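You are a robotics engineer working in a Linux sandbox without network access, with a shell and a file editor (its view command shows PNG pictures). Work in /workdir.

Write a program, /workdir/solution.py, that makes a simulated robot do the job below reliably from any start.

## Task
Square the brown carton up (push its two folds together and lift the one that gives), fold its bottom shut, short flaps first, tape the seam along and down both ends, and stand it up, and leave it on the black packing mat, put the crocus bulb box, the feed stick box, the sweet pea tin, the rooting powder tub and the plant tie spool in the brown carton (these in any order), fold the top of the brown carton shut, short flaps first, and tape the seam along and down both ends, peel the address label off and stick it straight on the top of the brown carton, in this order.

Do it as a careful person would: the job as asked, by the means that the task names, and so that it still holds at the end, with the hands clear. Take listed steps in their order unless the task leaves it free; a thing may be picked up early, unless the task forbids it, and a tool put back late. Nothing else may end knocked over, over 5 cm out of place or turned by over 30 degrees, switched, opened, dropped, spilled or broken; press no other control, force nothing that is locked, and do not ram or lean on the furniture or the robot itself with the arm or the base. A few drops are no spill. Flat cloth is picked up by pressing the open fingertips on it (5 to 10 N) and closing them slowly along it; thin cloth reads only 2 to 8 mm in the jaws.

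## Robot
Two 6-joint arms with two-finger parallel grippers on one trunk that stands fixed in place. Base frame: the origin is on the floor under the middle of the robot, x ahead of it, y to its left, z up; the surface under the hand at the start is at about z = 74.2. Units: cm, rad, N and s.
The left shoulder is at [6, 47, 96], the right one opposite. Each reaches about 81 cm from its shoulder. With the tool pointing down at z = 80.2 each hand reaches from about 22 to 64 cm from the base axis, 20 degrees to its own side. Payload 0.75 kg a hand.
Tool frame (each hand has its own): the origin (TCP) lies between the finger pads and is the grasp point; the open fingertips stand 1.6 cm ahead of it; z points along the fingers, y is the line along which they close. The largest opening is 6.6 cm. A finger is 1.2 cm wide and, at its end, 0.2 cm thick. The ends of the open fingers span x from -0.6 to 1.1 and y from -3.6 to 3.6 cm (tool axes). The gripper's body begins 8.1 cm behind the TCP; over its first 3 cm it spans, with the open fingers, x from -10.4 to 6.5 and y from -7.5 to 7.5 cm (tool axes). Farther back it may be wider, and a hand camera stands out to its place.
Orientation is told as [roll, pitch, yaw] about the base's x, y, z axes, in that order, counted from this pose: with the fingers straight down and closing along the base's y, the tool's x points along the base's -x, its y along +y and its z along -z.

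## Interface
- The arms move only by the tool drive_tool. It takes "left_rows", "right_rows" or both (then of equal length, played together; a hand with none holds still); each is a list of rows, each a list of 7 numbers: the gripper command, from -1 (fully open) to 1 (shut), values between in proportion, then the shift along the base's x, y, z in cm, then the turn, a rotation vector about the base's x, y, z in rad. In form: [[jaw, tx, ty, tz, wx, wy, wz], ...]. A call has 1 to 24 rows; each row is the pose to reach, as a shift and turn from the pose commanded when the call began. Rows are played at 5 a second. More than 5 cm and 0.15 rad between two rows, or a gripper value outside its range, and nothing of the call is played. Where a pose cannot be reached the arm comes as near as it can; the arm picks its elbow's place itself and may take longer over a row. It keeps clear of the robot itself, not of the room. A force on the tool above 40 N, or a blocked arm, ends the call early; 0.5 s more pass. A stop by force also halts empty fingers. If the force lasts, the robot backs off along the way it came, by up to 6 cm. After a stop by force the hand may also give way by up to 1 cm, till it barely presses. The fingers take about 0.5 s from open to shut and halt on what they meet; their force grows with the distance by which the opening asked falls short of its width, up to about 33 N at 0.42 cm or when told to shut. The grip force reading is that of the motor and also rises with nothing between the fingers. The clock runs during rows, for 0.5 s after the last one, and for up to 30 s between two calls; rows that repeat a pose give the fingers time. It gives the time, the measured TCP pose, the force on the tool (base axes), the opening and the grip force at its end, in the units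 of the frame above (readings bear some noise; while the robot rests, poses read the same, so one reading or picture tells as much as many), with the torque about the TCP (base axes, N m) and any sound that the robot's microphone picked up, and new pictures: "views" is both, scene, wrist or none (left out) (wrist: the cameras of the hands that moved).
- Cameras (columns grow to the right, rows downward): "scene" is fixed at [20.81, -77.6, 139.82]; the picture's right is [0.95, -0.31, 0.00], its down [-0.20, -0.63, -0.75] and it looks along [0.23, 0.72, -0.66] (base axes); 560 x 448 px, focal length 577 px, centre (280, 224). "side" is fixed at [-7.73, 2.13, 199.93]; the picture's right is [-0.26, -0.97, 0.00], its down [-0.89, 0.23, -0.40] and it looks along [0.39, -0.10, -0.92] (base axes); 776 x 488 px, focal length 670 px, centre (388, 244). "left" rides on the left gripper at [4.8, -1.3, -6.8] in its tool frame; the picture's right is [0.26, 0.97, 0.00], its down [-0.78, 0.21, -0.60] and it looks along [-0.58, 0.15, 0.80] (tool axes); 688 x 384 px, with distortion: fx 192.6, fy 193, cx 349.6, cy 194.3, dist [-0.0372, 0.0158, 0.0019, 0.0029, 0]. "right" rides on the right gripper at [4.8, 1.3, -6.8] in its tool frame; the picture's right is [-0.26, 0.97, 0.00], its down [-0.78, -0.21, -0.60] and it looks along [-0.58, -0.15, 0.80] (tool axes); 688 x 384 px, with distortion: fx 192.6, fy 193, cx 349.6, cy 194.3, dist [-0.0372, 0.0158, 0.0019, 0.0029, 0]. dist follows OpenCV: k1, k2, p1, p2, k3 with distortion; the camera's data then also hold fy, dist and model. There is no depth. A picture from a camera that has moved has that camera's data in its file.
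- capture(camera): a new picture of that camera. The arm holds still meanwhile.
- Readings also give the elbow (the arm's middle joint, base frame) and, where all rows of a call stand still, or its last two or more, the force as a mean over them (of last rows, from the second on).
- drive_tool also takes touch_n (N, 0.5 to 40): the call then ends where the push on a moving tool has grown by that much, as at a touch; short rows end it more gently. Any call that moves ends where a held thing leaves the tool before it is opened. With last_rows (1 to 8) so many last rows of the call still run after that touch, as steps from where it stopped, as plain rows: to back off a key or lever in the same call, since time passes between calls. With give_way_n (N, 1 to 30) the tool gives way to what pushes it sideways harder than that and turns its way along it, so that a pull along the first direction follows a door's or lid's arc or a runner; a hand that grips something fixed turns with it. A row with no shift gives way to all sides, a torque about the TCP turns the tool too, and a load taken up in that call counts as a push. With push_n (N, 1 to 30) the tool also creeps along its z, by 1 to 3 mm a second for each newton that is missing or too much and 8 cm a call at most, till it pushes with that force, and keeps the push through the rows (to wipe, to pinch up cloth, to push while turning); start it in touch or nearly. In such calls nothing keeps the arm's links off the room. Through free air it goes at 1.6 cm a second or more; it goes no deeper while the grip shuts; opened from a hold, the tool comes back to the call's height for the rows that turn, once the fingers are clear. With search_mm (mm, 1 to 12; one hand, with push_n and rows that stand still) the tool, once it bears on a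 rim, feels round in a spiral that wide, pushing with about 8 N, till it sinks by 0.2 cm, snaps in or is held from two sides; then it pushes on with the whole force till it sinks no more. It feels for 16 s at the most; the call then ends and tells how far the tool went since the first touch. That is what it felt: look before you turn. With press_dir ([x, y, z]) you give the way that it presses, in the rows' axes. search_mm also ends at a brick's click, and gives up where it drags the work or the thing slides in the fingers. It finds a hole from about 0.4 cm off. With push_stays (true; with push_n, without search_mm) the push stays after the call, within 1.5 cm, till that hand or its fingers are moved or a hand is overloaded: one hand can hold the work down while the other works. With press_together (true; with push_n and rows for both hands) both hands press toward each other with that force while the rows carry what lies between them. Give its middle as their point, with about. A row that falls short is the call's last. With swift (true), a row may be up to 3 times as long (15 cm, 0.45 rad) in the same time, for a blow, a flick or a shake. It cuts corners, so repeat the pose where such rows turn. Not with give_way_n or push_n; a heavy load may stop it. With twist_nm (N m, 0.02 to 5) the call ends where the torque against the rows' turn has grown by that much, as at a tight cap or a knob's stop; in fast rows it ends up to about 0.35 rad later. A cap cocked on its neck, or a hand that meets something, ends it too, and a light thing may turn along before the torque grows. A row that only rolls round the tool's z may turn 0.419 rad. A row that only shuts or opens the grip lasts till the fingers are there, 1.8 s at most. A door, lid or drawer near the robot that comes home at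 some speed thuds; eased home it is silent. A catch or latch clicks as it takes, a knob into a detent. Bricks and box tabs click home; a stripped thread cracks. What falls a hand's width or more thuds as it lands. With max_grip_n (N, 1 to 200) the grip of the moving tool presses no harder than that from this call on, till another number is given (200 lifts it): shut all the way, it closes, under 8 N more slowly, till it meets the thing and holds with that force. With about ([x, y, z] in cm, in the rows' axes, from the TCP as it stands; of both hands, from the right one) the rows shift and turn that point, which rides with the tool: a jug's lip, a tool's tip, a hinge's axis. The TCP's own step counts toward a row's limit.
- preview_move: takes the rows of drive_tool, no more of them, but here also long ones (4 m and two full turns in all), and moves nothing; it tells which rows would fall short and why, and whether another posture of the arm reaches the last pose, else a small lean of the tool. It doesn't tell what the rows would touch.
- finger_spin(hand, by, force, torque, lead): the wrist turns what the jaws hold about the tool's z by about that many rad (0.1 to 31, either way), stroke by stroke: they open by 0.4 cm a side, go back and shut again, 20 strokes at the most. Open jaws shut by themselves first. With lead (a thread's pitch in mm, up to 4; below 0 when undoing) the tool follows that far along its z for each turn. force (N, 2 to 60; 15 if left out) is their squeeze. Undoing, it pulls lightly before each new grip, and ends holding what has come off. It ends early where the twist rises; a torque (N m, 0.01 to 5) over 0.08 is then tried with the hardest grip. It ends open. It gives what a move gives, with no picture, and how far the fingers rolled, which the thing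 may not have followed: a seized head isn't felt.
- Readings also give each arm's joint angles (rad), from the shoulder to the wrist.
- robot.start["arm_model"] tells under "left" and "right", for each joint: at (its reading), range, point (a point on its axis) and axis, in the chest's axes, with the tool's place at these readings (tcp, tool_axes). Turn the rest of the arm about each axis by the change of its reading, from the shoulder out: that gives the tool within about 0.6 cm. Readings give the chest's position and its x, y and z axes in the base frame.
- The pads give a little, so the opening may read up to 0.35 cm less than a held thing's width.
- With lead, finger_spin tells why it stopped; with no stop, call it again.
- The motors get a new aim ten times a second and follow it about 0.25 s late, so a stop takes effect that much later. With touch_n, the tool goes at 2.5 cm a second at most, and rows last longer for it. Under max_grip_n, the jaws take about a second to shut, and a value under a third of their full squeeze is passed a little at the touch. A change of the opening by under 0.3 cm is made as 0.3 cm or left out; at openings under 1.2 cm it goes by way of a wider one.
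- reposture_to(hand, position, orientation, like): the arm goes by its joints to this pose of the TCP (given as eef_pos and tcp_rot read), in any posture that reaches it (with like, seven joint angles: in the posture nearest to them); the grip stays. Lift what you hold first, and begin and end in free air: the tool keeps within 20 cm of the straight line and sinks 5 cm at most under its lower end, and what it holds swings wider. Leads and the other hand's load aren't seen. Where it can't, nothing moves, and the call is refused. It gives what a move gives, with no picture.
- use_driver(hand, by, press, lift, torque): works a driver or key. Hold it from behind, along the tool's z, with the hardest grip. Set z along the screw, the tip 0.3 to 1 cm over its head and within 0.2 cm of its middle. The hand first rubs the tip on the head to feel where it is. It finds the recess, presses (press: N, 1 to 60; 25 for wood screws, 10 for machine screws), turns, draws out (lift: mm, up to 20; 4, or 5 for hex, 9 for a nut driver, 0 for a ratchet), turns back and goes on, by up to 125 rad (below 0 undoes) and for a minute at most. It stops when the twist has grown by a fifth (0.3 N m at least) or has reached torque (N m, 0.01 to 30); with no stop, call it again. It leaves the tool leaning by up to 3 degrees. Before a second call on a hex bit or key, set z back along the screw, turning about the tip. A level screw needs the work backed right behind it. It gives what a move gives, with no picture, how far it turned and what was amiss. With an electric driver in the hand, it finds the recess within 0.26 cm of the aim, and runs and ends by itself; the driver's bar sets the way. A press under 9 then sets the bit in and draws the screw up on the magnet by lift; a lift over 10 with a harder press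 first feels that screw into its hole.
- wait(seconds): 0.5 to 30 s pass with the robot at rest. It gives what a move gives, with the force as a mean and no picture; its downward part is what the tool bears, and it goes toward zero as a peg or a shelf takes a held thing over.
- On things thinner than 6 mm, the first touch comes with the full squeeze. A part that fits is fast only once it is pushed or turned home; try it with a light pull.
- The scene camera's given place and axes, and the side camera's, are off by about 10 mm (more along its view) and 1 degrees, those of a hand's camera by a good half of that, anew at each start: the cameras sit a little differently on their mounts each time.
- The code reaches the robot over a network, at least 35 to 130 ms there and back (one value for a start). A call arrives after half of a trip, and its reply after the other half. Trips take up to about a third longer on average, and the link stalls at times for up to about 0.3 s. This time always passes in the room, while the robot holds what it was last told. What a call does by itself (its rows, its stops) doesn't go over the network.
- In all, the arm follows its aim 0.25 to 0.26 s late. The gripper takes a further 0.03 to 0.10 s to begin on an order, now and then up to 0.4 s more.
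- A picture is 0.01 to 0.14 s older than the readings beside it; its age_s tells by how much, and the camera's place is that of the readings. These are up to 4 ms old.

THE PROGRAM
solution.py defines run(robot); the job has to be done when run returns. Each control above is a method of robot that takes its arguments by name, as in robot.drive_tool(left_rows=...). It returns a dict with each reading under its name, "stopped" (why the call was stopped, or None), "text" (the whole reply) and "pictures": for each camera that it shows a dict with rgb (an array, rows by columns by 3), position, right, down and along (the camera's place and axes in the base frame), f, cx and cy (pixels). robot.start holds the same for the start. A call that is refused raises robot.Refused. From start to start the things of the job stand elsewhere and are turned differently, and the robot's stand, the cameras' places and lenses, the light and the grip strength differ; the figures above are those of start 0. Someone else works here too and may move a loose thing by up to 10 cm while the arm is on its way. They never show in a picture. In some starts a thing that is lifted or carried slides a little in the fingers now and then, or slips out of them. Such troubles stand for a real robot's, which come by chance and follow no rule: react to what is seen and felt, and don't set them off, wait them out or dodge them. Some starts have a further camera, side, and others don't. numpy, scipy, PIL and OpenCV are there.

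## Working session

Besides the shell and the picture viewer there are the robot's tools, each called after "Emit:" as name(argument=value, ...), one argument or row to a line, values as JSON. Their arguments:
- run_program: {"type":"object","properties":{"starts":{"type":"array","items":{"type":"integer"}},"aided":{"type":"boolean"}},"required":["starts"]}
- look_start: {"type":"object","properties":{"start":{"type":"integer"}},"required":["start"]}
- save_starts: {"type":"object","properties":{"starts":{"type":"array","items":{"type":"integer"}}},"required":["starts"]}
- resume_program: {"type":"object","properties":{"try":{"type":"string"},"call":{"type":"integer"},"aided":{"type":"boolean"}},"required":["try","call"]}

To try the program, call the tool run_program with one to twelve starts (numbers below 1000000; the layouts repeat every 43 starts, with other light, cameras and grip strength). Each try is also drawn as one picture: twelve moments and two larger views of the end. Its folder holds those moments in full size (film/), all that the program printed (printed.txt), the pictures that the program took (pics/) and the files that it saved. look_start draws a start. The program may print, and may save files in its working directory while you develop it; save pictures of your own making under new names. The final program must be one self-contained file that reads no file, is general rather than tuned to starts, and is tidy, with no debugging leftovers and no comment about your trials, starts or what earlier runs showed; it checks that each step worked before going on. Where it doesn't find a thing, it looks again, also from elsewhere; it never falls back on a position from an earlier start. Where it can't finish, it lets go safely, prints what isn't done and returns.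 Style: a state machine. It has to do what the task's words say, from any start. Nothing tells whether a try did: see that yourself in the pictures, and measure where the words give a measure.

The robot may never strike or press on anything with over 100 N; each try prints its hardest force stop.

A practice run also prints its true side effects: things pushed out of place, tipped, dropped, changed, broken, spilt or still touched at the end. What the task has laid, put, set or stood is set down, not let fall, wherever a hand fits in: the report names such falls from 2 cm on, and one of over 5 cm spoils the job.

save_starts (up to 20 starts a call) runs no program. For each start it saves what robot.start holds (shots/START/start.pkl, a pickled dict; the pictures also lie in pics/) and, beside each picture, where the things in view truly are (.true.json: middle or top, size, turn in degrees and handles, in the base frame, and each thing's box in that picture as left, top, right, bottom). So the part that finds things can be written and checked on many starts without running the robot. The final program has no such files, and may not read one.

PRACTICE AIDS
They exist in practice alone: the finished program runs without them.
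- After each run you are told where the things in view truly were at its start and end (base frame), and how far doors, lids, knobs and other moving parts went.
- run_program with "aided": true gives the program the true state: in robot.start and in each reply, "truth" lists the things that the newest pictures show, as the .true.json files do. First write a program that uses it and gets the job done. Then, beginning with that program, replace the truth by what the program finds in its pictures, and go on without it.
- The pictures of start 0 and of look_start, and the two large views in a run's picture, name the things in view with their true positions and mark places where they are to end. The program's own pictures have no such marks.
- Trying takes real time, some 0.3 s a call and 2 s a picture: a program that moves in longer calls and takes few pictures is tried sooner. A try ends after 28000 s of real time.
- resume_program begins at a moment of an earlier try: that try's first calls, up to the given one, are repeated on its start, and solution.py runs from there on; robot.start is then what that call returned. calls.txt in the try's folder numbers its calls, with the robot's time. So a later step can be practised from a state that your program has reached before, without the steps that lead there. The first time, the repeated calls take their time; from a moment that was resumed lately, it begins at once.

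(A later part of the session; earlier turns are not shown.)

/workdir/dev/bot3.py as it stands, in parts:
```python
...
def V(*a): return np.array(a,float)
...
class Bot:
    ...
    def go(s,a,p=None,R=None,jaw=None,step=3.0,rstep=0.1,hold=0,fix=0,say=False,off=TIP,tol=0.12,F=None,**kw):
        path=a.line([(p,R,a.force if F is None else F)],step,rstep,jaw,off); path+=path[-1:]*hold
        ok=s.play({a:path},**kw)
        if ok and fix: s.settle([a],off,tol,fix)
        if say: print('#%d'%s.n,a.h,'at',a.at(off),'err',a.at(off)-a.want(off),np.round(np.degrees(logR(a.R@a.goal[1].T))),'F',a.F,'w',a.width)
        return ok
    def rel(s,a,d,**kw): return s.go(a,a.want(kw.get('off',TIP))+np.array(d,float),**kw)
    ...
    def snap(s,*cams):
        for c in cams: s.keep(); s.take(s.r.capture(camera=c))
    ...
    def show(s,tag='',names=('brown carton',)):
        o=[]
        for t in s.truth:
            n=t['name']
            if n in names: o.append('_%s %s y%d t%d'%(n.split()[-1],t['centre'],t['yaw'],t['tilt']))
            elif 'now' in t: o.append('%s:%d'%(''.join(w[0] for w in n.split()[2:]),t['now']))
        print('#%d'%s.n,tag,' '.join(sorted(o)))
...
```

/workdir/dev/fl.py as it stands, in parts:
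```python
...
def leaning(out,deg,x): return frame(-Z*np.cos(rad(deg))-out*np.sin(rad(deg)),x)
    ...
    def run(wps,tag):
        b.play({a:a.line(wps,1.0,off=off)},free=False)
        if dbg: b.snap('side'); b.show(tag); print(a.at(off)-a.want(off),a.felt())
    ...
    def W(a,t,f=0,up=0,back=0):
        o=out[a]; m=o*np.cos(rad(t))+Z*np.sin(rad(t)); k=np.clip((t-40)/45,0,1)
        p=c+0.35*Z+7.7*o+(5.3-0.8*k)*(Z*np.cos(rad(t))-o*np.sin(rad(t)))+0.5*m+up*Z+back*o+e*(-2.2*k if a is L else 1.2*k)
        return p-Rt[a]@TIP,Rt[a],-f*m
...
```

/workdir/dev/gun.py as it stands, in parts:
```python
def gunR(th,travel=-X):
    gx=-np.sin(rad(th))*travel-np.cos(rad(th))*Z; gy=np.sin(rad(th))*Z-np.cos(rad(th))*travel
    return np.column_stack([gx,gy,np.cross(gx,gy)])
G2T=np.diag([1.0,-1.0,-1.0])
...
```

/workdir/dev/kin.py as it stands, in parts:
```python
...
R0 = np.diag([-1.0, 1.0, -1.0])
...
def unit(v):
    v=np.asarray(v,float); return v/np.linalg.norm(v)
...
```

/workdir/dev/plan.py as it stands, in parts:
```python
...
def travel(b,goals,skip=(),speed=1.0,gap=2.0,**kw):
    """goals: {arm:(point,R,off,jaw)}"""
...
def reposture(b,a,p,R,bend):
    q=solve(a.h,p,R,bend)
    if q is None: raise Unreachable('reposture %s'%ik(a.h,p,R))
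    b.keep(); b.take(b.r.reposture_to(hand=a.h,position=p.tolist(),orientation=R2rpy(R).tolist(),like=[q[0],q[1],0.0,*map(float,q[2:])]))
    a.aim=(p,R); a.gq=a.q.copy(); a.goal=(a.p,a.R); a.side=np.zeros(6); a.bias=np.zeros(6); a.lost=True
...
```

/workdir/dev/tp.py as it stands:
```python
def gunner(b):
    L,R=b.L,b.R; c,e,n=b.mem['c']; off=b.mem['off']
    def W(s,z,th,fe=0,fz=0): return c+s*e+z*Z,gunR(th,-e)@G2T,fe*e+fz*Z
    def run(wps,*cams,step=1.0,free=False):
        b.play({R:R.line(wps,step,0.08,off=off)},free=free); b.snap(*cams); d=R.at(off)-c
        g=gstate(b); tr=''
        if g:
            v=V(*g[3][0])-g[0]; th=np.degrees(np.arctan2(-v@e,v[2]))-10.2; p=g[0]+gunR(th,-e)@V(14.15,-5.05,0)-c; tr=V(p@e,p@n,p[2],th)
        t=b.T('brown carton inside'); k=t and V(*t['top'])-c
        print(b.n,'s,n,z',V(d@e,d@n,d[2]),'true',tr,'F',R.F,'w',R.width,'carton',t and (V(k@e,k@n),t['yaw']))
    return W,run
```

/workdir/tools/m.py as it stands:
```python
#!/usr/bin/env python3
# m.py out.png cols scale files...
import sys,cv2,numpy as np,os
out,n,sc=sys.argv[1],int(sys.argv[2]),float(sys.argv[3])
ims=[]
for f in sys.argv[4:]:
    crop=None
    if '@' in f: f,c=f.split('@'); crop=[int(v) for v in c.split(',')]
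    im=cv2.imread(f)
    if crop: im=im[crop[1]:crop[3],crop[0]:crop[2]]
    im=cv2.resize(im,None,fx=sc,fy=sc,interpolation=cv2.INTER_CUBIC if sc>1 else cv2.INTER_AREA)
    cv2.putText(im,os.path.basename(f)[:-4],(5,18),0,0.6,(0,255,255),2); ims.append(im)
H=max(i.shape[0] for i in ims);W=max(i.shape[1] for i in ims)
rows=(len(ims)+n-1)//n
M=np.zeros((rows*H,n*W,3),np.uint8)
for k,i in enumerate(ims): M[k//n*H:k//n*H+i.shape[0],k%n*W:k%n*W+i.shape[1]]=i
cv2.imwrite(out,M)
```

```bash
cd /workdir && ls runs/073_start21/pics | grep png; python3 tools/m.py tmp/a.png 3 2.5 $(ls runs/073_start21/pics/*side.png | head -1)@330,100,630,340 $(ls runs/073_start21/pics/*side.png | head -2 | tail -1)@330,100,630,340  $(ls runs/073_start21/pics/*scene.png | tail -1)@80,60,380,300 $(ls runs/073_start21/pics/*left.png | tail -1)@200,80,500,320 $(ls runs/073_start21/pics/*side.png | tail -1)@330,100,630,340
```

```text
182_scene.png
184_scene.png
186_scene.png
188_scene.png
190_scene.png
192_scene.png
194_scene.png
196_scene.png
197_side.png
201_side.png
205_left.png
206_side.png
```

View /workdir/tmp/a.png

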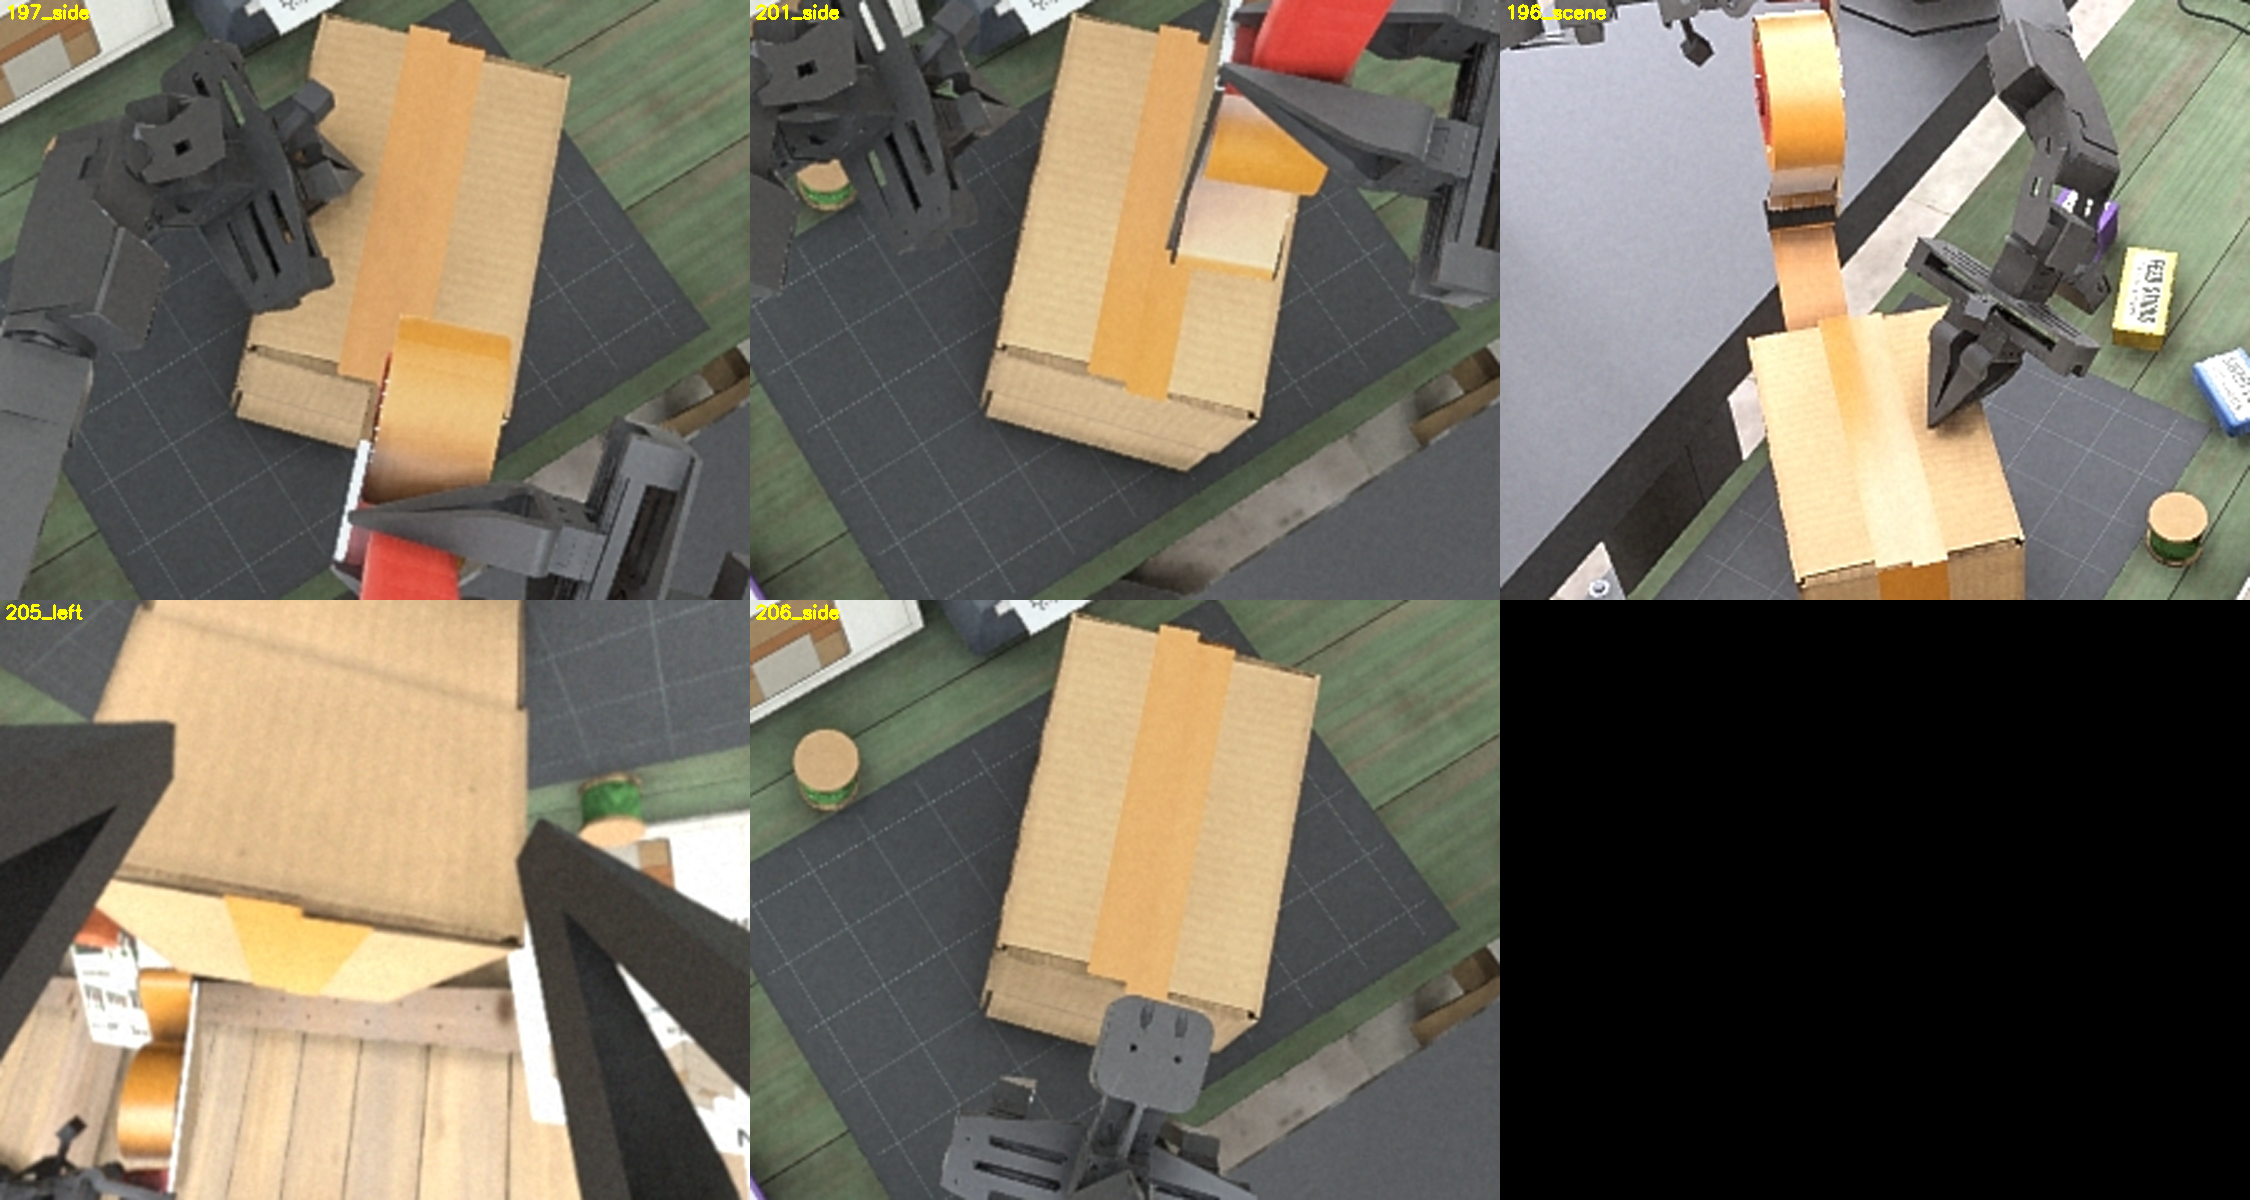

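```bash
cd /workdir && cat > dev/e45.py <<'E'
def main(b):
    L,R=b.L,b.R
    c,e,n=b.mem['c']; W,run=gunner(b)
    b.go(L,F=-16*Z,free=False)
    run([W(-11.35,1.8,55,0,-4),W(-12.8,1.3,60,0,-2),W(-13.2,0,62,0,0),W(-12.8,-0.6,62,0,0)],'scene')
    run([W(-11.5,-0.6,62,4,0)],'scene')
    for z in (-1.8,-3,-4.5): run([W(-11.5,z,62,4,0)],'scene')
    run([W(-12.6,-4.8,58,0,0),W(-12.9,-7,45,0,0)],'scene')
    for th in (38,30,22): run([W(-12.6-(45-th)*0.03,-7,th,2,0)],'scene')
    run([W(-14.5,-7,22),W(-17,-6,22)],'scene','side',free=True); b.show()
    run([W(-17,6,24)],'scene',free=True)
    b.go(L,F=O,free=False); b.rel(L,6*Z+6*n)
    travel(b,{R:(*W(-5,12,10)[:2],b.mem['off'],None)}); b.snap('side')
    travel(b,{R:(V(50,-35,92),gunR(10,-e)@G2T,b.mem['off'],None)})
    travel(b,{L:(c-19*e+2*Z,leaning(-e,35,-e),O,-1)}); b.snap('left')
E
./mk -r 057 148 dev/sq.py dev/fl.py dev/gun.py dev/tp.py dev/ov.py dev/e45.py && python3 tools/dry.py
```

```text
ok t=33
```

Emit:
resume_program(
  try="057_start21",
  call=148,
  aided=true,
)

```text
start 21: the program ran to its end; ended at 274 s after 31 calls; force stops 0; side effects: sw gun is still touched; picture: runs/074_start21/film.png
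truly, at the start (base frame, cm): brown carton middle [38.5, 0.5, 74.4], turned -90.0 degrees; black packing mat top [38.5, -7.0, 74.2], turned 90.0 degrees; crocus bulb box middle [33.4, 27.2, 76.0], turned -89.0 degrees; brown carton inside top [34.0, 0.5, 82.0], turned -90.0 degrees; feed stick box middle [42.5, 24.8, 75.2], turned -70.0 degrees; sweet pea tin middle [54.4, 19.2, 75.1], turned -37.0 degrees; rooting powder tub middle [56.6, 27.4, 76.0], turned -85.0 degrees; plant tie spool middle [56.5, 3.4, 76.0], turned 29.0 degrees; address label middle [61.5, -17.0, 81.5], turned -90.0 degrees; hanging planter middle [57.0, 41.0, 121.1], turned 90.0 degrees; brown carton front bottom flap middle [29.6, 0.5, 74.4], turned to 0.0 degrees (shut 90.0, open 0.0); brown carton back bottom flap middle [29.6, -14.5, 75.3], turned to 0.0 degrees (shut 90.0, open 0.0); brown carton left wall middle [38.5, 4.0, 75.0], turned to 2.0 degrees (shut 90.0, open 0.0); brown carton left bottom flap middle [30.0, 4.0, 75.0], turned to 0.0 degrees (shut 90.0, open 0.0); brown carton back wall middle [38.5, -14.5, 75.3], turned to 178.0 degrees (shut 90.0, open 0.0); brown carton left top flap middle [47.0, 4.0, 75.0], turned to 0.0 degrees (shut 90.0, open 0.0)
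truly, at the end (base frame, cm): brown carton middle [43.6, -4.6, 86.8], turned 134.0 degrees; crocus bulb box middle [33.4, 27.2, 76.0], turned -89.0 degrees; brown carton inside top [38.2, -10.0, 91.3], turned 134.0 degrees; feed stick box middle [42.5, 24.8, 75.2], turned -70.0 degrees; sweet pea tin middle [54.4, 19.2, 75.1], turned -37.0 degrees; rooting powder tub middle [56.6, 27.4, 76.0], turned -85.0 degrees; plant tie spool middle [56.5, 3.4, 76.0], turned 29.0 degrees; address label middle [61.5, -17.0, 81.5], turned -90.0 degrees; red tape gun middle [51.2, -35.9, 105.5], turned -43.0 degrees; brown carton right wall middle [30.1, -1.8, 86.8], turned to 87.5 degrees (shut 90.0, open 0.0); brown carton right bottom flap middle [32.7, -4.6, 91.5], turned to 89.7 degrees (shut 90.0, open 0.0); brown carton right top flap middle [30.1, -1.8, 78.4], turned to -0.0 degrees (shut 90.0, open 0.0); brown carton back bottom flap middle [35.0, -12.2, 91.9], turned to 90.0 degrees (shut 90.0, open 0.0); brown carton front bottom flap middle [40.9, -7.3, 92.0], turned to 88.8 degrees (shut 90.0, open 0.0); brown carton back wall middle [32.2, -14.9, 86.8], turned to 92.5 degrees (shut 90.0, open 0.0); brown carton back top flap middle [32.3, -14.9, 78.0], turned to 1.3 degrees (shut 90.0, open 0.0)
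truly, parts that move: brown carton front bottom flap turns from 90 (shut) to 0 (open) degrees: 0 at the start, 0 to 88.8 on the way, 88.8 at the end; brown carton back bottom flap turns from 90 (shut) to 0 (open) degrees: 0 at the start, 0 to 90.1 on the way, 90 at the end; brown carton left wall turns from 90 (shut) to 0 (open) degrees: 2 at the start, 2 to 87.5 on the way, 87.5 at the end; brown carton left bottom flap turns from 90 (shut) to 0 (open) degrees: 0 at the start, 0 to 90.2 on the way, 90.1 at the end; brown carton back wall turns from 90 (shut) to 0 (open) degrees: 178 at the start, 92.5 to 178 on the way, 92.5 at the end; brown carton left top flap turns from 90 (shut) to 0 (open) degrees: 0 at the start, 0 to 0 on the way, 0 at the end; brown carton right bottom flap turns from 90 (shut) to 0 (open) degrees: 89.8 at the start, 89.7 to 89.8 on the way, 89.7 at the end; brown carton right wall turns from 90 (shut) to 0 (open) degrees: 87.5 at the start, 87.5 to 87.5 on the way, 87.5 at the end
151 s,n,z [-12.77   0.08  -0.71] true [-12.94  -0.08  -0.91  59.62] F [ 0.2  1.4 -2.3] w 2.05 carton (array([0.32, 0.18]), 134.0)
  ++ 152 {'heard': 'rip'}
153 s,n,z [-11.5   -0.1   -1.12] true [-12.51  -0.63  -2.15  58.22] F [-4.  13.7 -7.8] w 2.13 carton (array([0.32, 0.18]), 134.0)
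155 s,n,z [-11.41  -0.02  -1.37] true [-12.48  -0.77  -2.44  57.66] F [-4.8  5.  -0.2] w 2.13 carton (array([0.32, 0.18]), 134.0)
157 s,n,z [-11.35  -0.05  -2.67] true [-12.62  -0.7   -3.79  57.34] F [-3.7  5.6  0.3] w 2.13 carton (array([0.32, 0.18]), 134.0)
159 s,n,z [-11.31  -0.05  -4.11] true [-12.51  -0.77  -5.26  57.5 ] F [-3.4  4.   1.1] w 2.13 carton (array([0.32, 0.18]), 134.0)
161 s,n,z [-12.73  -0.11  -7.9 ] true [-14.49  -0.45  -8.82  39.61] F [ 0.   9.2 -8.8] w 2.13 carton (array([0.32, 0.18]), 134.0)
163 s,n,z [-12.61  -0.03  -7.37] true [-14.43  -0.57  -8.14  34.19] F [-3.  10.7 -7. ] w 2.13 carton (array([0.32, 0.18]), 134.0)
165 s,n,z [-13.55  -0.05  -7.03] true [-15.42  -0.69  -7.62  26.49] F [-3.4 11.5 -5. ] w 2.13 carton (array([0.32, 0.18]), 134.0)
167 s,n,z [-14.42   0.02  -6.45] true [-16.47  -0.81  -6.92  18.12] F [-3.6 11.8 -2.2] w 2.13 carton (array([0.32, 0.18]), 134.0)
170 s,n,z [-17.14   0.01  -6.1 ] true [-18.58   0.    -6.52  17.7 ] F [ 0.4 -8.5 -3.2] w 2.07 carton (array([0.32, 0.18]), 134.0)
#170  _carton [43.5, -4.7, 86.8] y134 t90 bbf:90 bw:92 fbf:88 lbf:90 lw:87 rbf:89 rw:87
172 s,n,z [-17.     0.08   5.22] true [-18.06   0.21   4.78  20.52] F [ 0.8  0.4 -9.8] w 2.07 carton (array([0.32, 0.18]), 134.0)
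  ++ 174 {'heard': 'snap'}
```

```bash
cd /workdir && ls runs/074_start21/pics | grep png | tr '\n' ' '; P=runs/074_start21/pics; python3 tools/m.py tmp/a.png 3 2.5 $(ls $P/*side.png | head -1)@330,100,630,340 $(ls $P/*side.png | tail -1)@330,100,630,340  $(ls $P/*scene.png | tail -1)@80,60,380,300 $(ls $P/*left.png | tail -1)@200,40,500,280  $(ls $P/*scene.png | tail -2 | head -1)@80,60,380,300 $(ls $P/*scene.png | head -4 | tail -1)@80,60,380,300
```

```text
182_scene.png 184_scene.png 186_scene.png 188_scene.png 190_scene.png 192_scene.png 194_scene.png 196_scene.png 198_scene.png 200_scene.png 201_side.png 203_scene.png 207_side.png 211_left.png 
```

View /workdir/tmp/a.png

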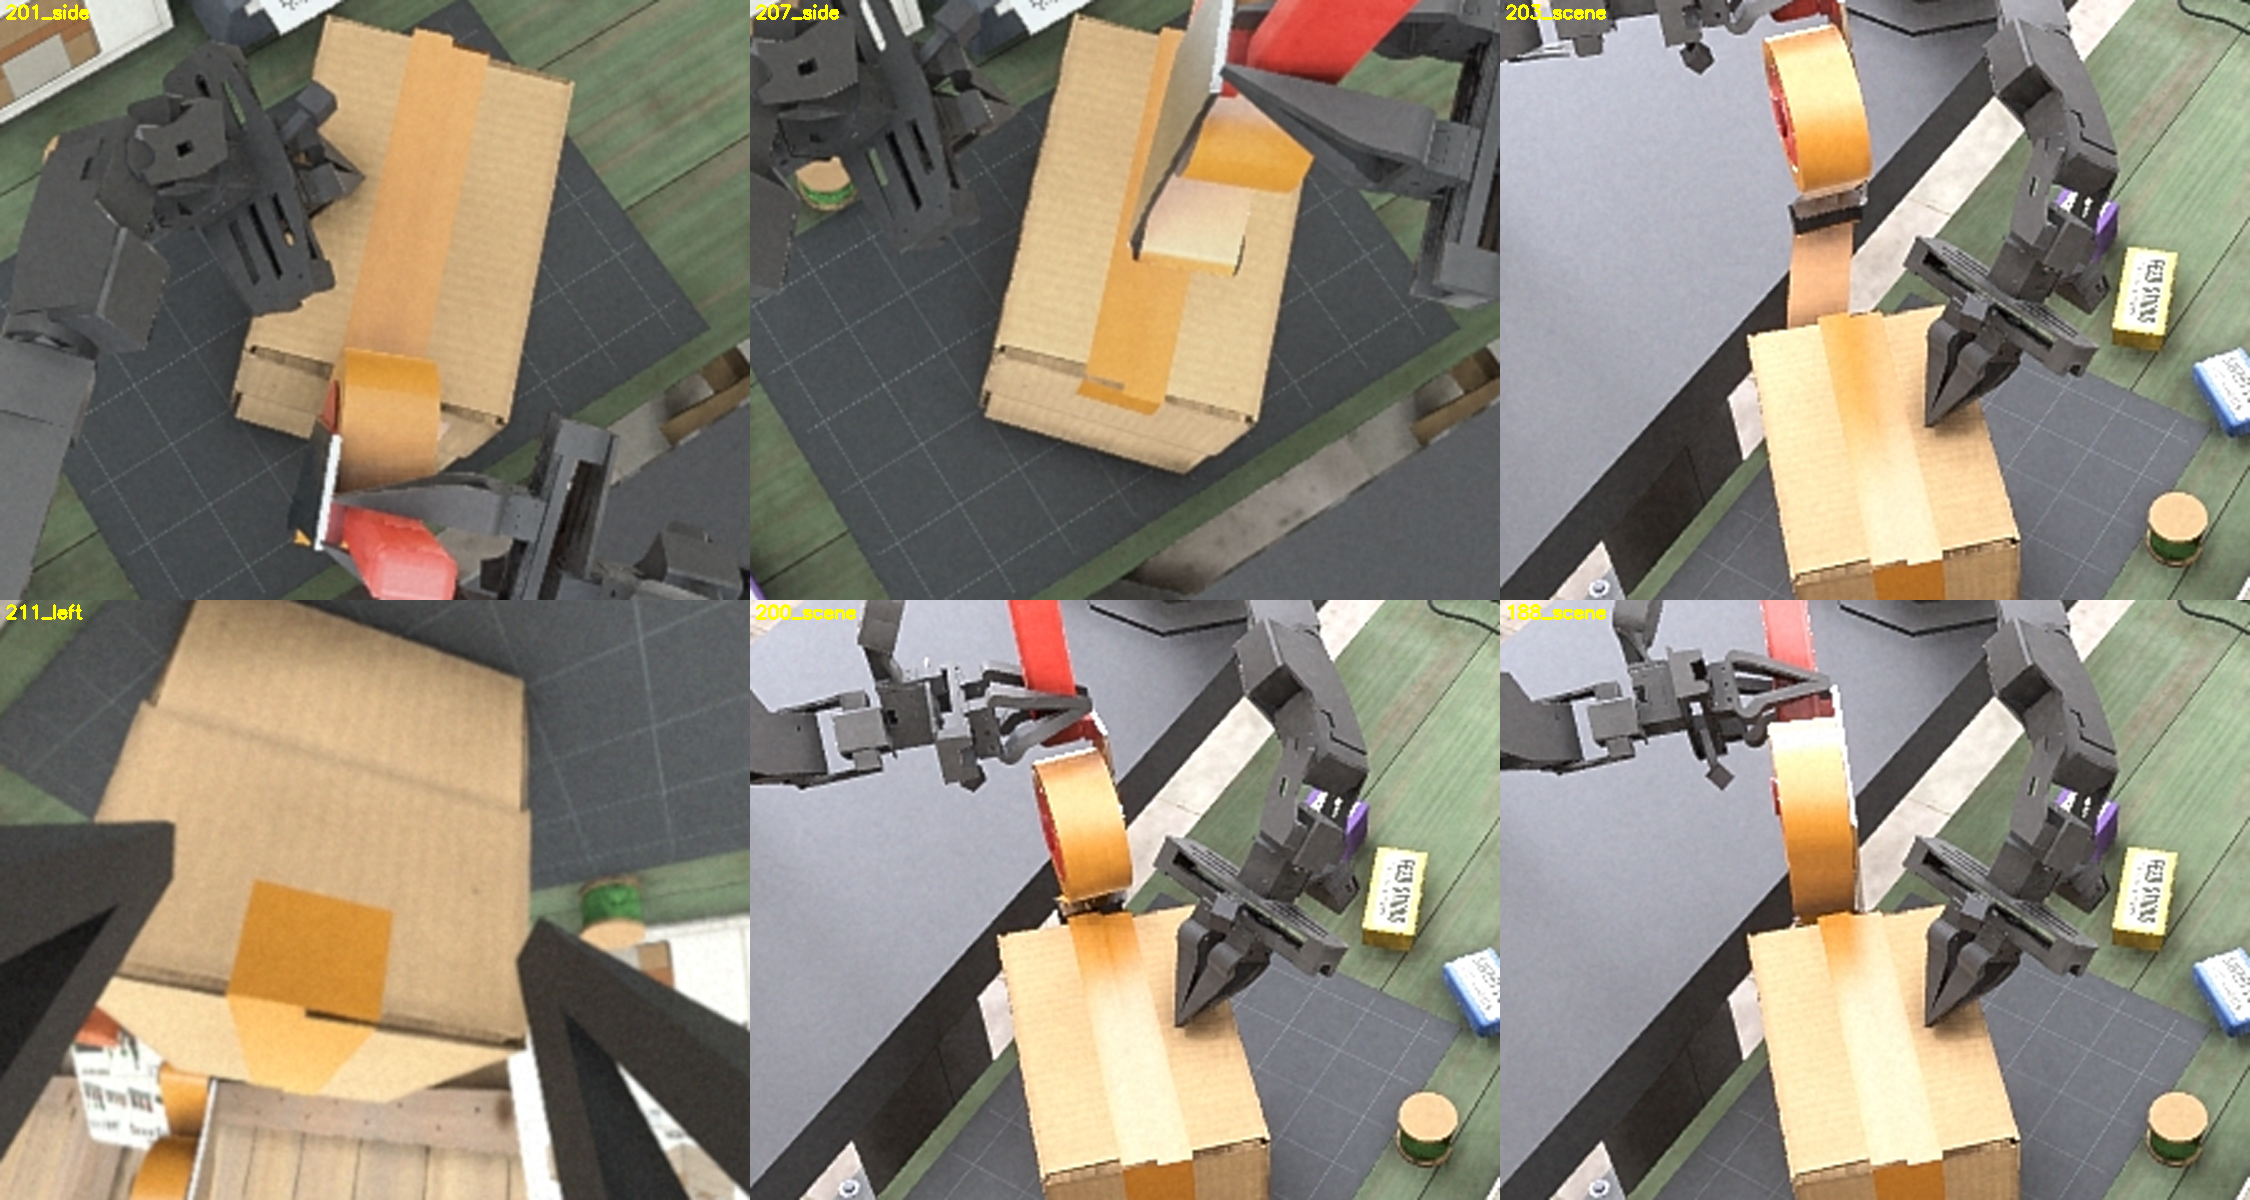

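```bash
cd /workdir && cat > dev/e45.py <<'E'
def main(b):
    L,R=b.L,b.R
    c,e,n=b.mem['c']; W,run=gunner(b)
    b.go(L,F=-16*Z,free=False)
    run([W(-11.35,1.8,55,0,-4),W(-12.8,1.3,58,0,-2),W(-13.2,0,60,0,0),W(-12.8,-0.6,60,0,0),W(-11.5,-0.6,60,4,0),W(-11.5,-4,60,4,0)],'scene')
    for z,th in ((-4.4,55),(-4.8,50),(-5.2,45),(-5.6,40),(-6,36)): run([W(-11.5,z,th,4,0)],'scene')
    run([W(-14.5,-6,36),W(-17,-6,30)],'scene','side',free=True); b.show()
    run([W(-17,6,24)],'scene',free=True)
    b.go(L,F=O,free=False); b.rel(L,6*Z+6*n)
    travel(b,{R:(*W(-5,12,10)[:2],b.mem['off'],None)}); b.snap('side')
    travel(b,{R:(V(50,-35,92),gunR(10,-e)@G2T,b.mem['off'],None)})
    travel(b,{L:(c-19*e+2*Z,leaning(-e,35,-e),O,-1)}); b.snap('left')
E
./mk -r 057 148 dev/sq.py dev/fl.py dev/gun.py dev/tp.py dev/ov.py dev/e45.py && python3 tools/dry.py
```

```text
ok t=30
```

Emit:
resume_program(
  try="057_start21",
  call=148,
  aided=true,
)

```text
start 21: the program ran to its end; ended at 271 s after 25 calls; force stops 0; side effects: sw gun is still touched; picture: runs/075_start21/film.png
truly, at the start (base frame, cm): brown carton middle [38.5, 0.5, 74.4], turned -90.0 degrees; black packing mat top [38.5, -7.0, 74.2], turned 90.0 degrees; crocus bulb box middle [33.4, 27.2, 76.0], turned -89.0 degrees; brown carton inside top [34.0, 0.5, 82.0], turned -90.0 degrees; feed stick box middle [42.5, 24.8, 75.2], turned -70.0 degrees; sweet pea tin middle [54.4, 19.2, 75.1], turned -37.0 degrees; rooting powder tub middle [56.6, 27.4, 76.0], turned -85.0 degrees; plant tie spool middle [56.5, 3.4, 76.0], turned 29.0 degrees; address label middle [61.5, -17.0, 81.5], turned -90.0 degrees; hanging planter middle [57.0, 41.0, 121.1], turned 90.0 degrees; brown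 carton front bottom flap middle [29.6, 0.5, 74.4], turned to 0.0 degrees (shut 90.0, open 0.0); brown carton back bottom flap middle [29.6, -14.5, 75.3], turned to 0.0 degrees (shut 90.0, open 0.0); brown carton left wall middle [38.5, 4.0, 75.0], turned to 2.0 degrees (shut 90.0, open 0.0); brown carton left bottom flap middle [30.0, 4.0, 75.0], turned to 0.0 degrees (shut 90.0, open 0.0); brown carton back wall middle [38.5, -14.5, 75.3], turned to 178.0 degrees (shut 90.0, open 0.0); brown carton left top flap middle [47.0, 4.0, 75.0], turned to 0.0 degrees (shut 90.0, open 0.0)
truly, at the end (base frame, cm): brown carton middle [43.7, -4.6, 86.8], turned 134.0 degrees; crocus bulb box middle [33.4, 27.2, 76.0], turned -89.0 degrees; brown carton inside top [38.2, -10.0, 91.3], turned 134.0 degrees; feed stick box middle [42.5, 24.8, 75.2], turned -70.0 degrees; sweet pea tin middle [54.4, 19.2, 75.1], turned -37.0 degrees; rooting powder tub middle [56.6, 27.4, 76.0], turned -85.0 degrees; plant tie spool middle [56.5, 3.4, 76.0], turned 29.0 degrees; address label middle [61.5, -17.0, 81.5], turned -90.0 degrees; red tape gun middle [51.1, -35.9, 105.4], turned -44.0 degrees; brown carton right wall middle [30.1, -1.7, 86.8], turned to 87.5 degrees (shut 90.0, open 0.0); brown carton right bottom flap middle [32.7, -4.6, 91.5], turned to 89.7 degrees (shut 90.0, open 0.0); brown carton right top flap middle [30.2, -1.7, 78.4], turned to -0.0 degrees (shut 90.0, open 0.0); brown carton back bottom flap middle [35.0, -12.2, 91.9], turned to 90.0 degrees (shut 90.0, open 0.0); brown carton front bottom flap middle [41.0, -7.3, 92.0], turned to 88.8 degrees (shut 90.0, open 0.0); brown carton back wall middle [32.3, -14.9, 86.8], turned to 92.5 degrees (shut 90.0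, open 0.0); brown carton back top flap middle [32.3, -14.8, 78.0], turned to 1.2 degrees (shut 90.0, open 0.0)
truly, parts that move: brown carton front bottom flap turns from 90 (shut) to 0 (open) degrees: 0 at the start, 0 to 88.8 on the way, 88.8 at the end; brown carton back bottom flap turns from 90 (shut) to 0 (open) degrees: 0 at the start, 0 to 90.1 on the way, 90 at the end; brown carton left wall turns from 90 (shut) to 0 (open) degrees: 2 at the start, 2 to 87.5 on the way, 87.5 at the end; brown carton left bottom flap turns from 90 (shut) to 0 (open) degrees: 0 at the start, 0 to 90.2 on the way, 90.1 at the end; brown carton back wall turns from 90 (shut) to 0 (open) degrees: 178 at the start, 92.5 to 178 on the way, 92.5 at the end; brown carton left top flap turns from 90 (shut) to 0 (open) degrees: 0 at the start, 0 to 0 on the way, 0 at the end; brown carton right bottom flap turns from 90 (shut) to 0 (open) degrees: 89.8 at the start, 89.7 to 89.8 on the way, 89.7 at the end; brown carton right wall turns from 90 (shut) to 0 (open) degrees: 87.5 at the start, 87.5 to 87.5 on the way, 87.5 at the end
  ++ 150 {'heard': 'rip'}
151 s,n,z [-11.35  -0.    -3.61] true [-12.43  -0.69  -4.56  56.22] F [-3.4  4.7 -0.6] w 2.13 carton (array([0.32, 0.18]), 134.0)
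153 s,n,z [-11.23  -0.17  -4.71] true [-12.6   -0.68  -5.76  51.49] F [-3.9 12.8 -8.5] w 2.13 carton (array([0.32, 0.18]), 134.0)
155 s,n,z [-11.04  -0.09  -5.21] true [-12.59  -0.58  -6.23  46.31] F [-4.3 11.8 -7.5] w 2.13 carton (array([0.32, 0.18]), 134.0)
  ++ 156 {'heard': 'snap'}
157 s,n,z [-10.95  -0.07  -5.53] true [-12.52  -0.57  -6.41  41.84] F [-3.4 12.5 -6.4] w 2.13 carton (array([0.32, 0.18]), 134.0)
159 s,n,z [-11.28   0.    -5.45] true [-13.05  -0.62  -6.33  37.11] F [-3.7 11.6 -4.1] w 2.13 carton (array([0.32, 0.18]), 134.0)
161 s,n,z [-11.65   0.15  -5.45] true [-13.49  -0.76  -6.21  33.14] F [-4.1 12.1 -2.6] w 2.13 carton (array([0.32, 0.18]), 134.0)
164 s,n,z [-16.92   0.11  -5.97] true [-19.03  -0.46  -6.58  24.05] F [-0.5 -4.2 -5.8] w 2.13 carton (array([0.32, 0.18]), 134.0)
#164  _carton [43.5, -4.7, 86.8] y134 t90 bbf:90 bw:92 fbf:88 lbf:90 lw:87 rbf:89 rw:87
166 s,n,z [-17.03   0.01   5.18] true [-18.21  -0.     4.68  20.18] F [-0.1  0.2 -8.1] w 2.07 carton (array([0.32, 0.18]), 134.0)
```

```bash
cd /workdir && P=runs/075_start21/pics; python3 tools/m.py tmp/a.png 2 2.5 $(ls $P/*scene.png | tail -1)@80,60,380,300 $(ls $P/*left.png | tail -1)@200,40,500,280; python3 - <<'E'
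import json,glob
f=sorted(glob.glob('/workdir/runs/075_start21/pics/*left.json'))[-1]; print(f)
E
```

```text
/workdir/runs/075_start21/pics/205_left.json
```

View /workdir/tmp/a.png

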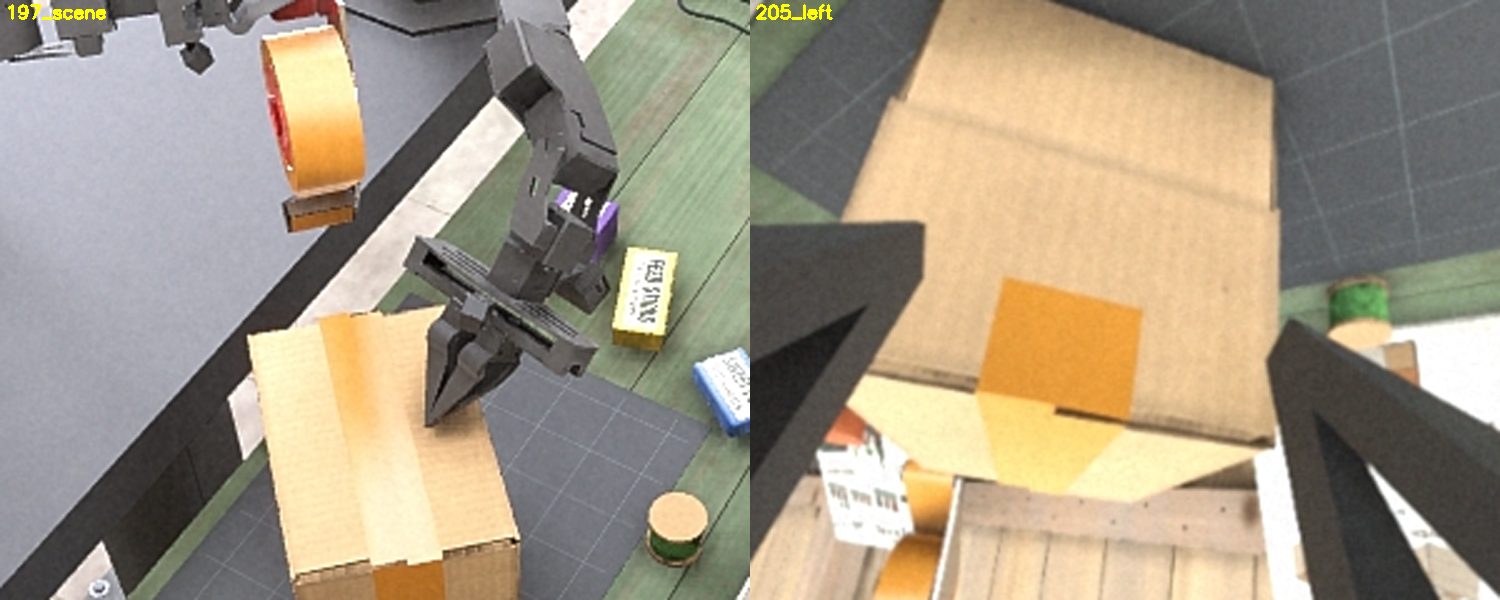

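```bash
cd /workdir && tail -8 runs/071_start21/calls.txt; python3 - <<'E'
import json,glob
for s in (21,0,3,7):
    d=json.load(open(glob.glob('/workdir/shots/%d/pics/*side.true.json'%s)[0])); d=d if isinstance(d,list) else d.get('things',d)
    print(s,[t for t in d if 'label' in t['name'] or 'print' in t['name']])
E
cat > dev/e46.py <<'E'
def main(b):
    L,R=b.L,b.R
    travel(b,{L:(V(35,25,104),R0,O,-1)})
    p=V(61.5,-17,81.5)
    travel(b,{R:(p+V(-12,0,6),leaning(-X,60,Z),O,-1)}); b.snap('right')
    travel(b,{R:(p+V(-9,-9,3),leaning(unit(V(-1,-1,0)),70,Z),O,-1)}); b.snap('right')
    travel(b,{R:(p+V(-4,-2,8),leaning(unit(V(-1,-0.5,0)),25,X),O,-1)}); b.snap('right','scene','side')
E
./mk -r 071 331 dev/sq.py dev/fl.py dev/gun.py dev/tp.py dev/ov.py dev/e46.py && python3 tools/dry.py
```

```text
325 555.6 s drive_tool
326 555.8 s capture
327 557.8 s drive_tool
328 563.3 s drive_tool
329 565.9 s drive_tool
330 566.1 s capture
331 566.2 s capture
332 566.4 s capture
21 [{'name': 'address label', 'centre': [61.5, -17.0, 81.5], 'size': [7.6, 11.4, 0.0], 'yaw': -90.0, 'tilt': 0, 'foot_top_z': [81.4, 81.6], 'box': [409, 44, 479, 113]}]
0 [{'name': 'address label', 'centre': [61.5, -32.0, 81.5], 'size': [7.6, 11.4, 0.0], 'yaw': -90.0, 'tilt': 0, 'foot_top_z': [81.4, 81.6], 'box': [463, 116, 477, 136]}]
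3 [{'name': 'address label', 'centre': [65.8, -18.9, 81.5], 'size': [7.6, 11.4, 0.0], 'yaw': -101.0, 'tilt': 0, 'foot_top_z': [81.4, 81.6], 'box': [551, 169, 611, 227]}]
7 [{'name': 'address label', 'centre': [66.2, -27.8, 81.5], 'size': [7.6, 11.4, 0.0], 'yaw': -89.0, 'tilt': 0, 'foot_top_z': [81.4, 81.6], 'box': [299, 353, 361, 424]}]
Traceback Unreachable right [ 57.5 -19.   89.5] [ 0.5   0.6   1.31 -0.02  0.8  -2.58] [('main', 539), ('travel', 288)]
 t=32
```

```bash
cd /workdir && cat > dev/e46.py <<'E'
def main(b):
    L,R=b.L,b.R
    travel(b,{L:(V(35,25,104),R0,O,-1)})
    p=V(61.5,-17,81.5)
    reposture(b,R,V(45,-32,102),leaning(-X,30,-X),1)
    travel(b,{R:(p+V(-5,-3,7),leaning(unit(V(-1,-0.5,0)),30,-X),O,-1)}); b.snap('right')
    travel(b,{R:(p+V(-11,-3,6),leaning(unit(V(-1,-0.5,0)),55,Z),O,-1)}); b.snap('right')
    travel(b,{R:(p+V(-7,-9,3),leaning(unit(V(-1,-1,0)),60,Z),O,-1)}); b.snap('right','scene','side')
E
./mk -r 071 332 dev/sq.py dev/fl.py dev/gun.py dev/tp.py dev/ov.py dev/e46.py && python3 tools/dry.py
```

```text
ok t=36
```

Emit:
resume_program(
  try="071_start21",
  call=332,
  aided=true,
)

```text
start 21: the program ran to its end; ended at 604 s after 14 calls; force stops 0; side effects: none; picture: runs/076_start21/film.png
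truly, at the start (base frame, cm): brown carton middle [38.5, 0.5, 74.4], turned -90.0 degrees; black packing mat top [38.5, -7.0, 74.2], turned 90.0 degrees; crocus bulb box middle [33.4, 27.2, 76.0], turned -89.0 degrees; brown carton inside top [34.0, 0.5, 82.0], turned -90.0 degrees; feed stick box middle [42.5, 24.8, 75.2], turned -70.0 degrees; sweet pea tin middle [54.4, 19.2, 75.1], turned -37.0 degrees; rooting powder tub middle [56.6, 27.4, 76.0], turned -85.0 degrees; plant tie spool middle [56.5, 3.4, 76.0], turned 29.0 degrees; address label middle [61.5, -17.0, 81.5], turned -90.0 degrees; hanging planter middle [57.0, 41.0, 121.1], turned 90.0 degrees; brown carton front bottom flap middle [29.6, 0.5, 74.4], turned to 0.0 degrees (shut 90.0, open 0.0); brown carton back bottom flap middle [29.6, -14.5, 75.3], turned to 0.0 degrees (shut 90.0, open 0.0); brown carton left wall middle [38.5, 4.0, 75.0], turned to 2.0 degrees (shut 90.0, open 0.0); brown carton left bottom flap middle [30.0, 4.0, 75.0], turned to 0.0 degrees (shut 90.0, open 0.0); brown carton back wall middle [38.5, -14.5, 75.3], turned to 178.0 degrees (shut 90.0, open 0.0); brown carton left top flap middle [47.0, 4.0, 75.0], turned to 0.0 degrees (shut 90.0, open 0.0)
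truly, at the end (base frame, cm): brown carton middle [34.1, -17.1, 79.7], turned 139.0 degrees; crocus bulb box middle [33.4, 27.2, 76.0], turned -89.0 degrees; feed stick box middle [42.5, 24.8, 75.2], turned -70.0 degrees; sweet pea tin middle [54.4, 19.2, 75.1], turned -37.0 degrees; rooting powder tub middle [56.6, 27.4, 76.0], turned -85.0 degrees; plant tie spool middle [56.5, 3.4, 76.0], turned 29.0 degrees; address label middle [61.5, -17.0, 81.5], turned -90.0 degrees; brown carton left wall middle [47.4, -18.6, 79.6], turned to 87.9 degrees (shut 90.0, open 0.0); brown carton left top flap middle [44.5, -16.1, 84.2], turned to 90.0 degrees (shut 90.0, open 0.0); label feeder middle [64.1, -17.0, 77.7], turned -90.0 degrees; red tape gun middle [43.1, -35.9, 76.9], turned 4.0 degrees; brown carton front top flap middle [36.7, -14.2, 84.7], turned to 90.2 degrees (shut 90.0, open 0.0); brown carton back top flap middle [41.4, -8.1, 84.5], turned to 90.3 degrees (shut 90.0, open 0.0); brown carton front bottom flap middle [36.6, -14.3, 74.5], turned to 89.1 degrees (shut 90.0, open 0.0); brown carton back wall middle [43.8, -5.3, 79.4], turned to 92.1 degrees (shut 90.0, open 0.0); hanging planter middle [57.0, 41.0, 121.1], turned 90.0 degrees
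truly, parts that move: brown carton front bottom flap turns from 90 (shut) to 0 (open) degrees: 0 at the start, 0 to 89.1 on the way, 89.1 at the end; brown carton back bottom flap turns from 90 (shut) to 0 (open) degrees: 0 at the start, 0 to 0 on the way, 0 at the end; brown carton left wall turns from 90 (shut) to 0 (open) degrees: 2 at the start, 2 to 87.9 on the way, 87.9 at the end; brown carton left bottom flap turns from 90 (shut) to 0 (open) degrees: 0 at the start, 0 to 0 on the way, 0 at the end; brown carton back wall turns from 90 (shut) to 0 (open) degrees: 178 at the start, 92.1 to 178 on the way, 92.1 at the end; brown carton left top flap turns from 90 (shut) to 0 (open) degrees: 0 at the start, 0 to 90 on the way, 90 at the end; brown carton back top flap turns from 90 (shut) to 0 (open) degrees: 90.2 at the start, 90.2 to 90.3 on the way, 90.3 at the end; brown carton front top flap turns from 90 (shut) to 0 (open) degrees: 90.3 at the start, 90.2 to 90.3 on the way, 90.2 at the end
```

```bash
cd /workdir && P=runs/076_start21/pics; ls $P | grep png; python3 tools/m.py tmp/a.png 2 1.6 $P/*right.png $(ls $P/*scene.png | tail -1)
```

```text
394_side.png
400_right.png
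403_right.png
407_right.png
408_scene.png
409_side.png
```

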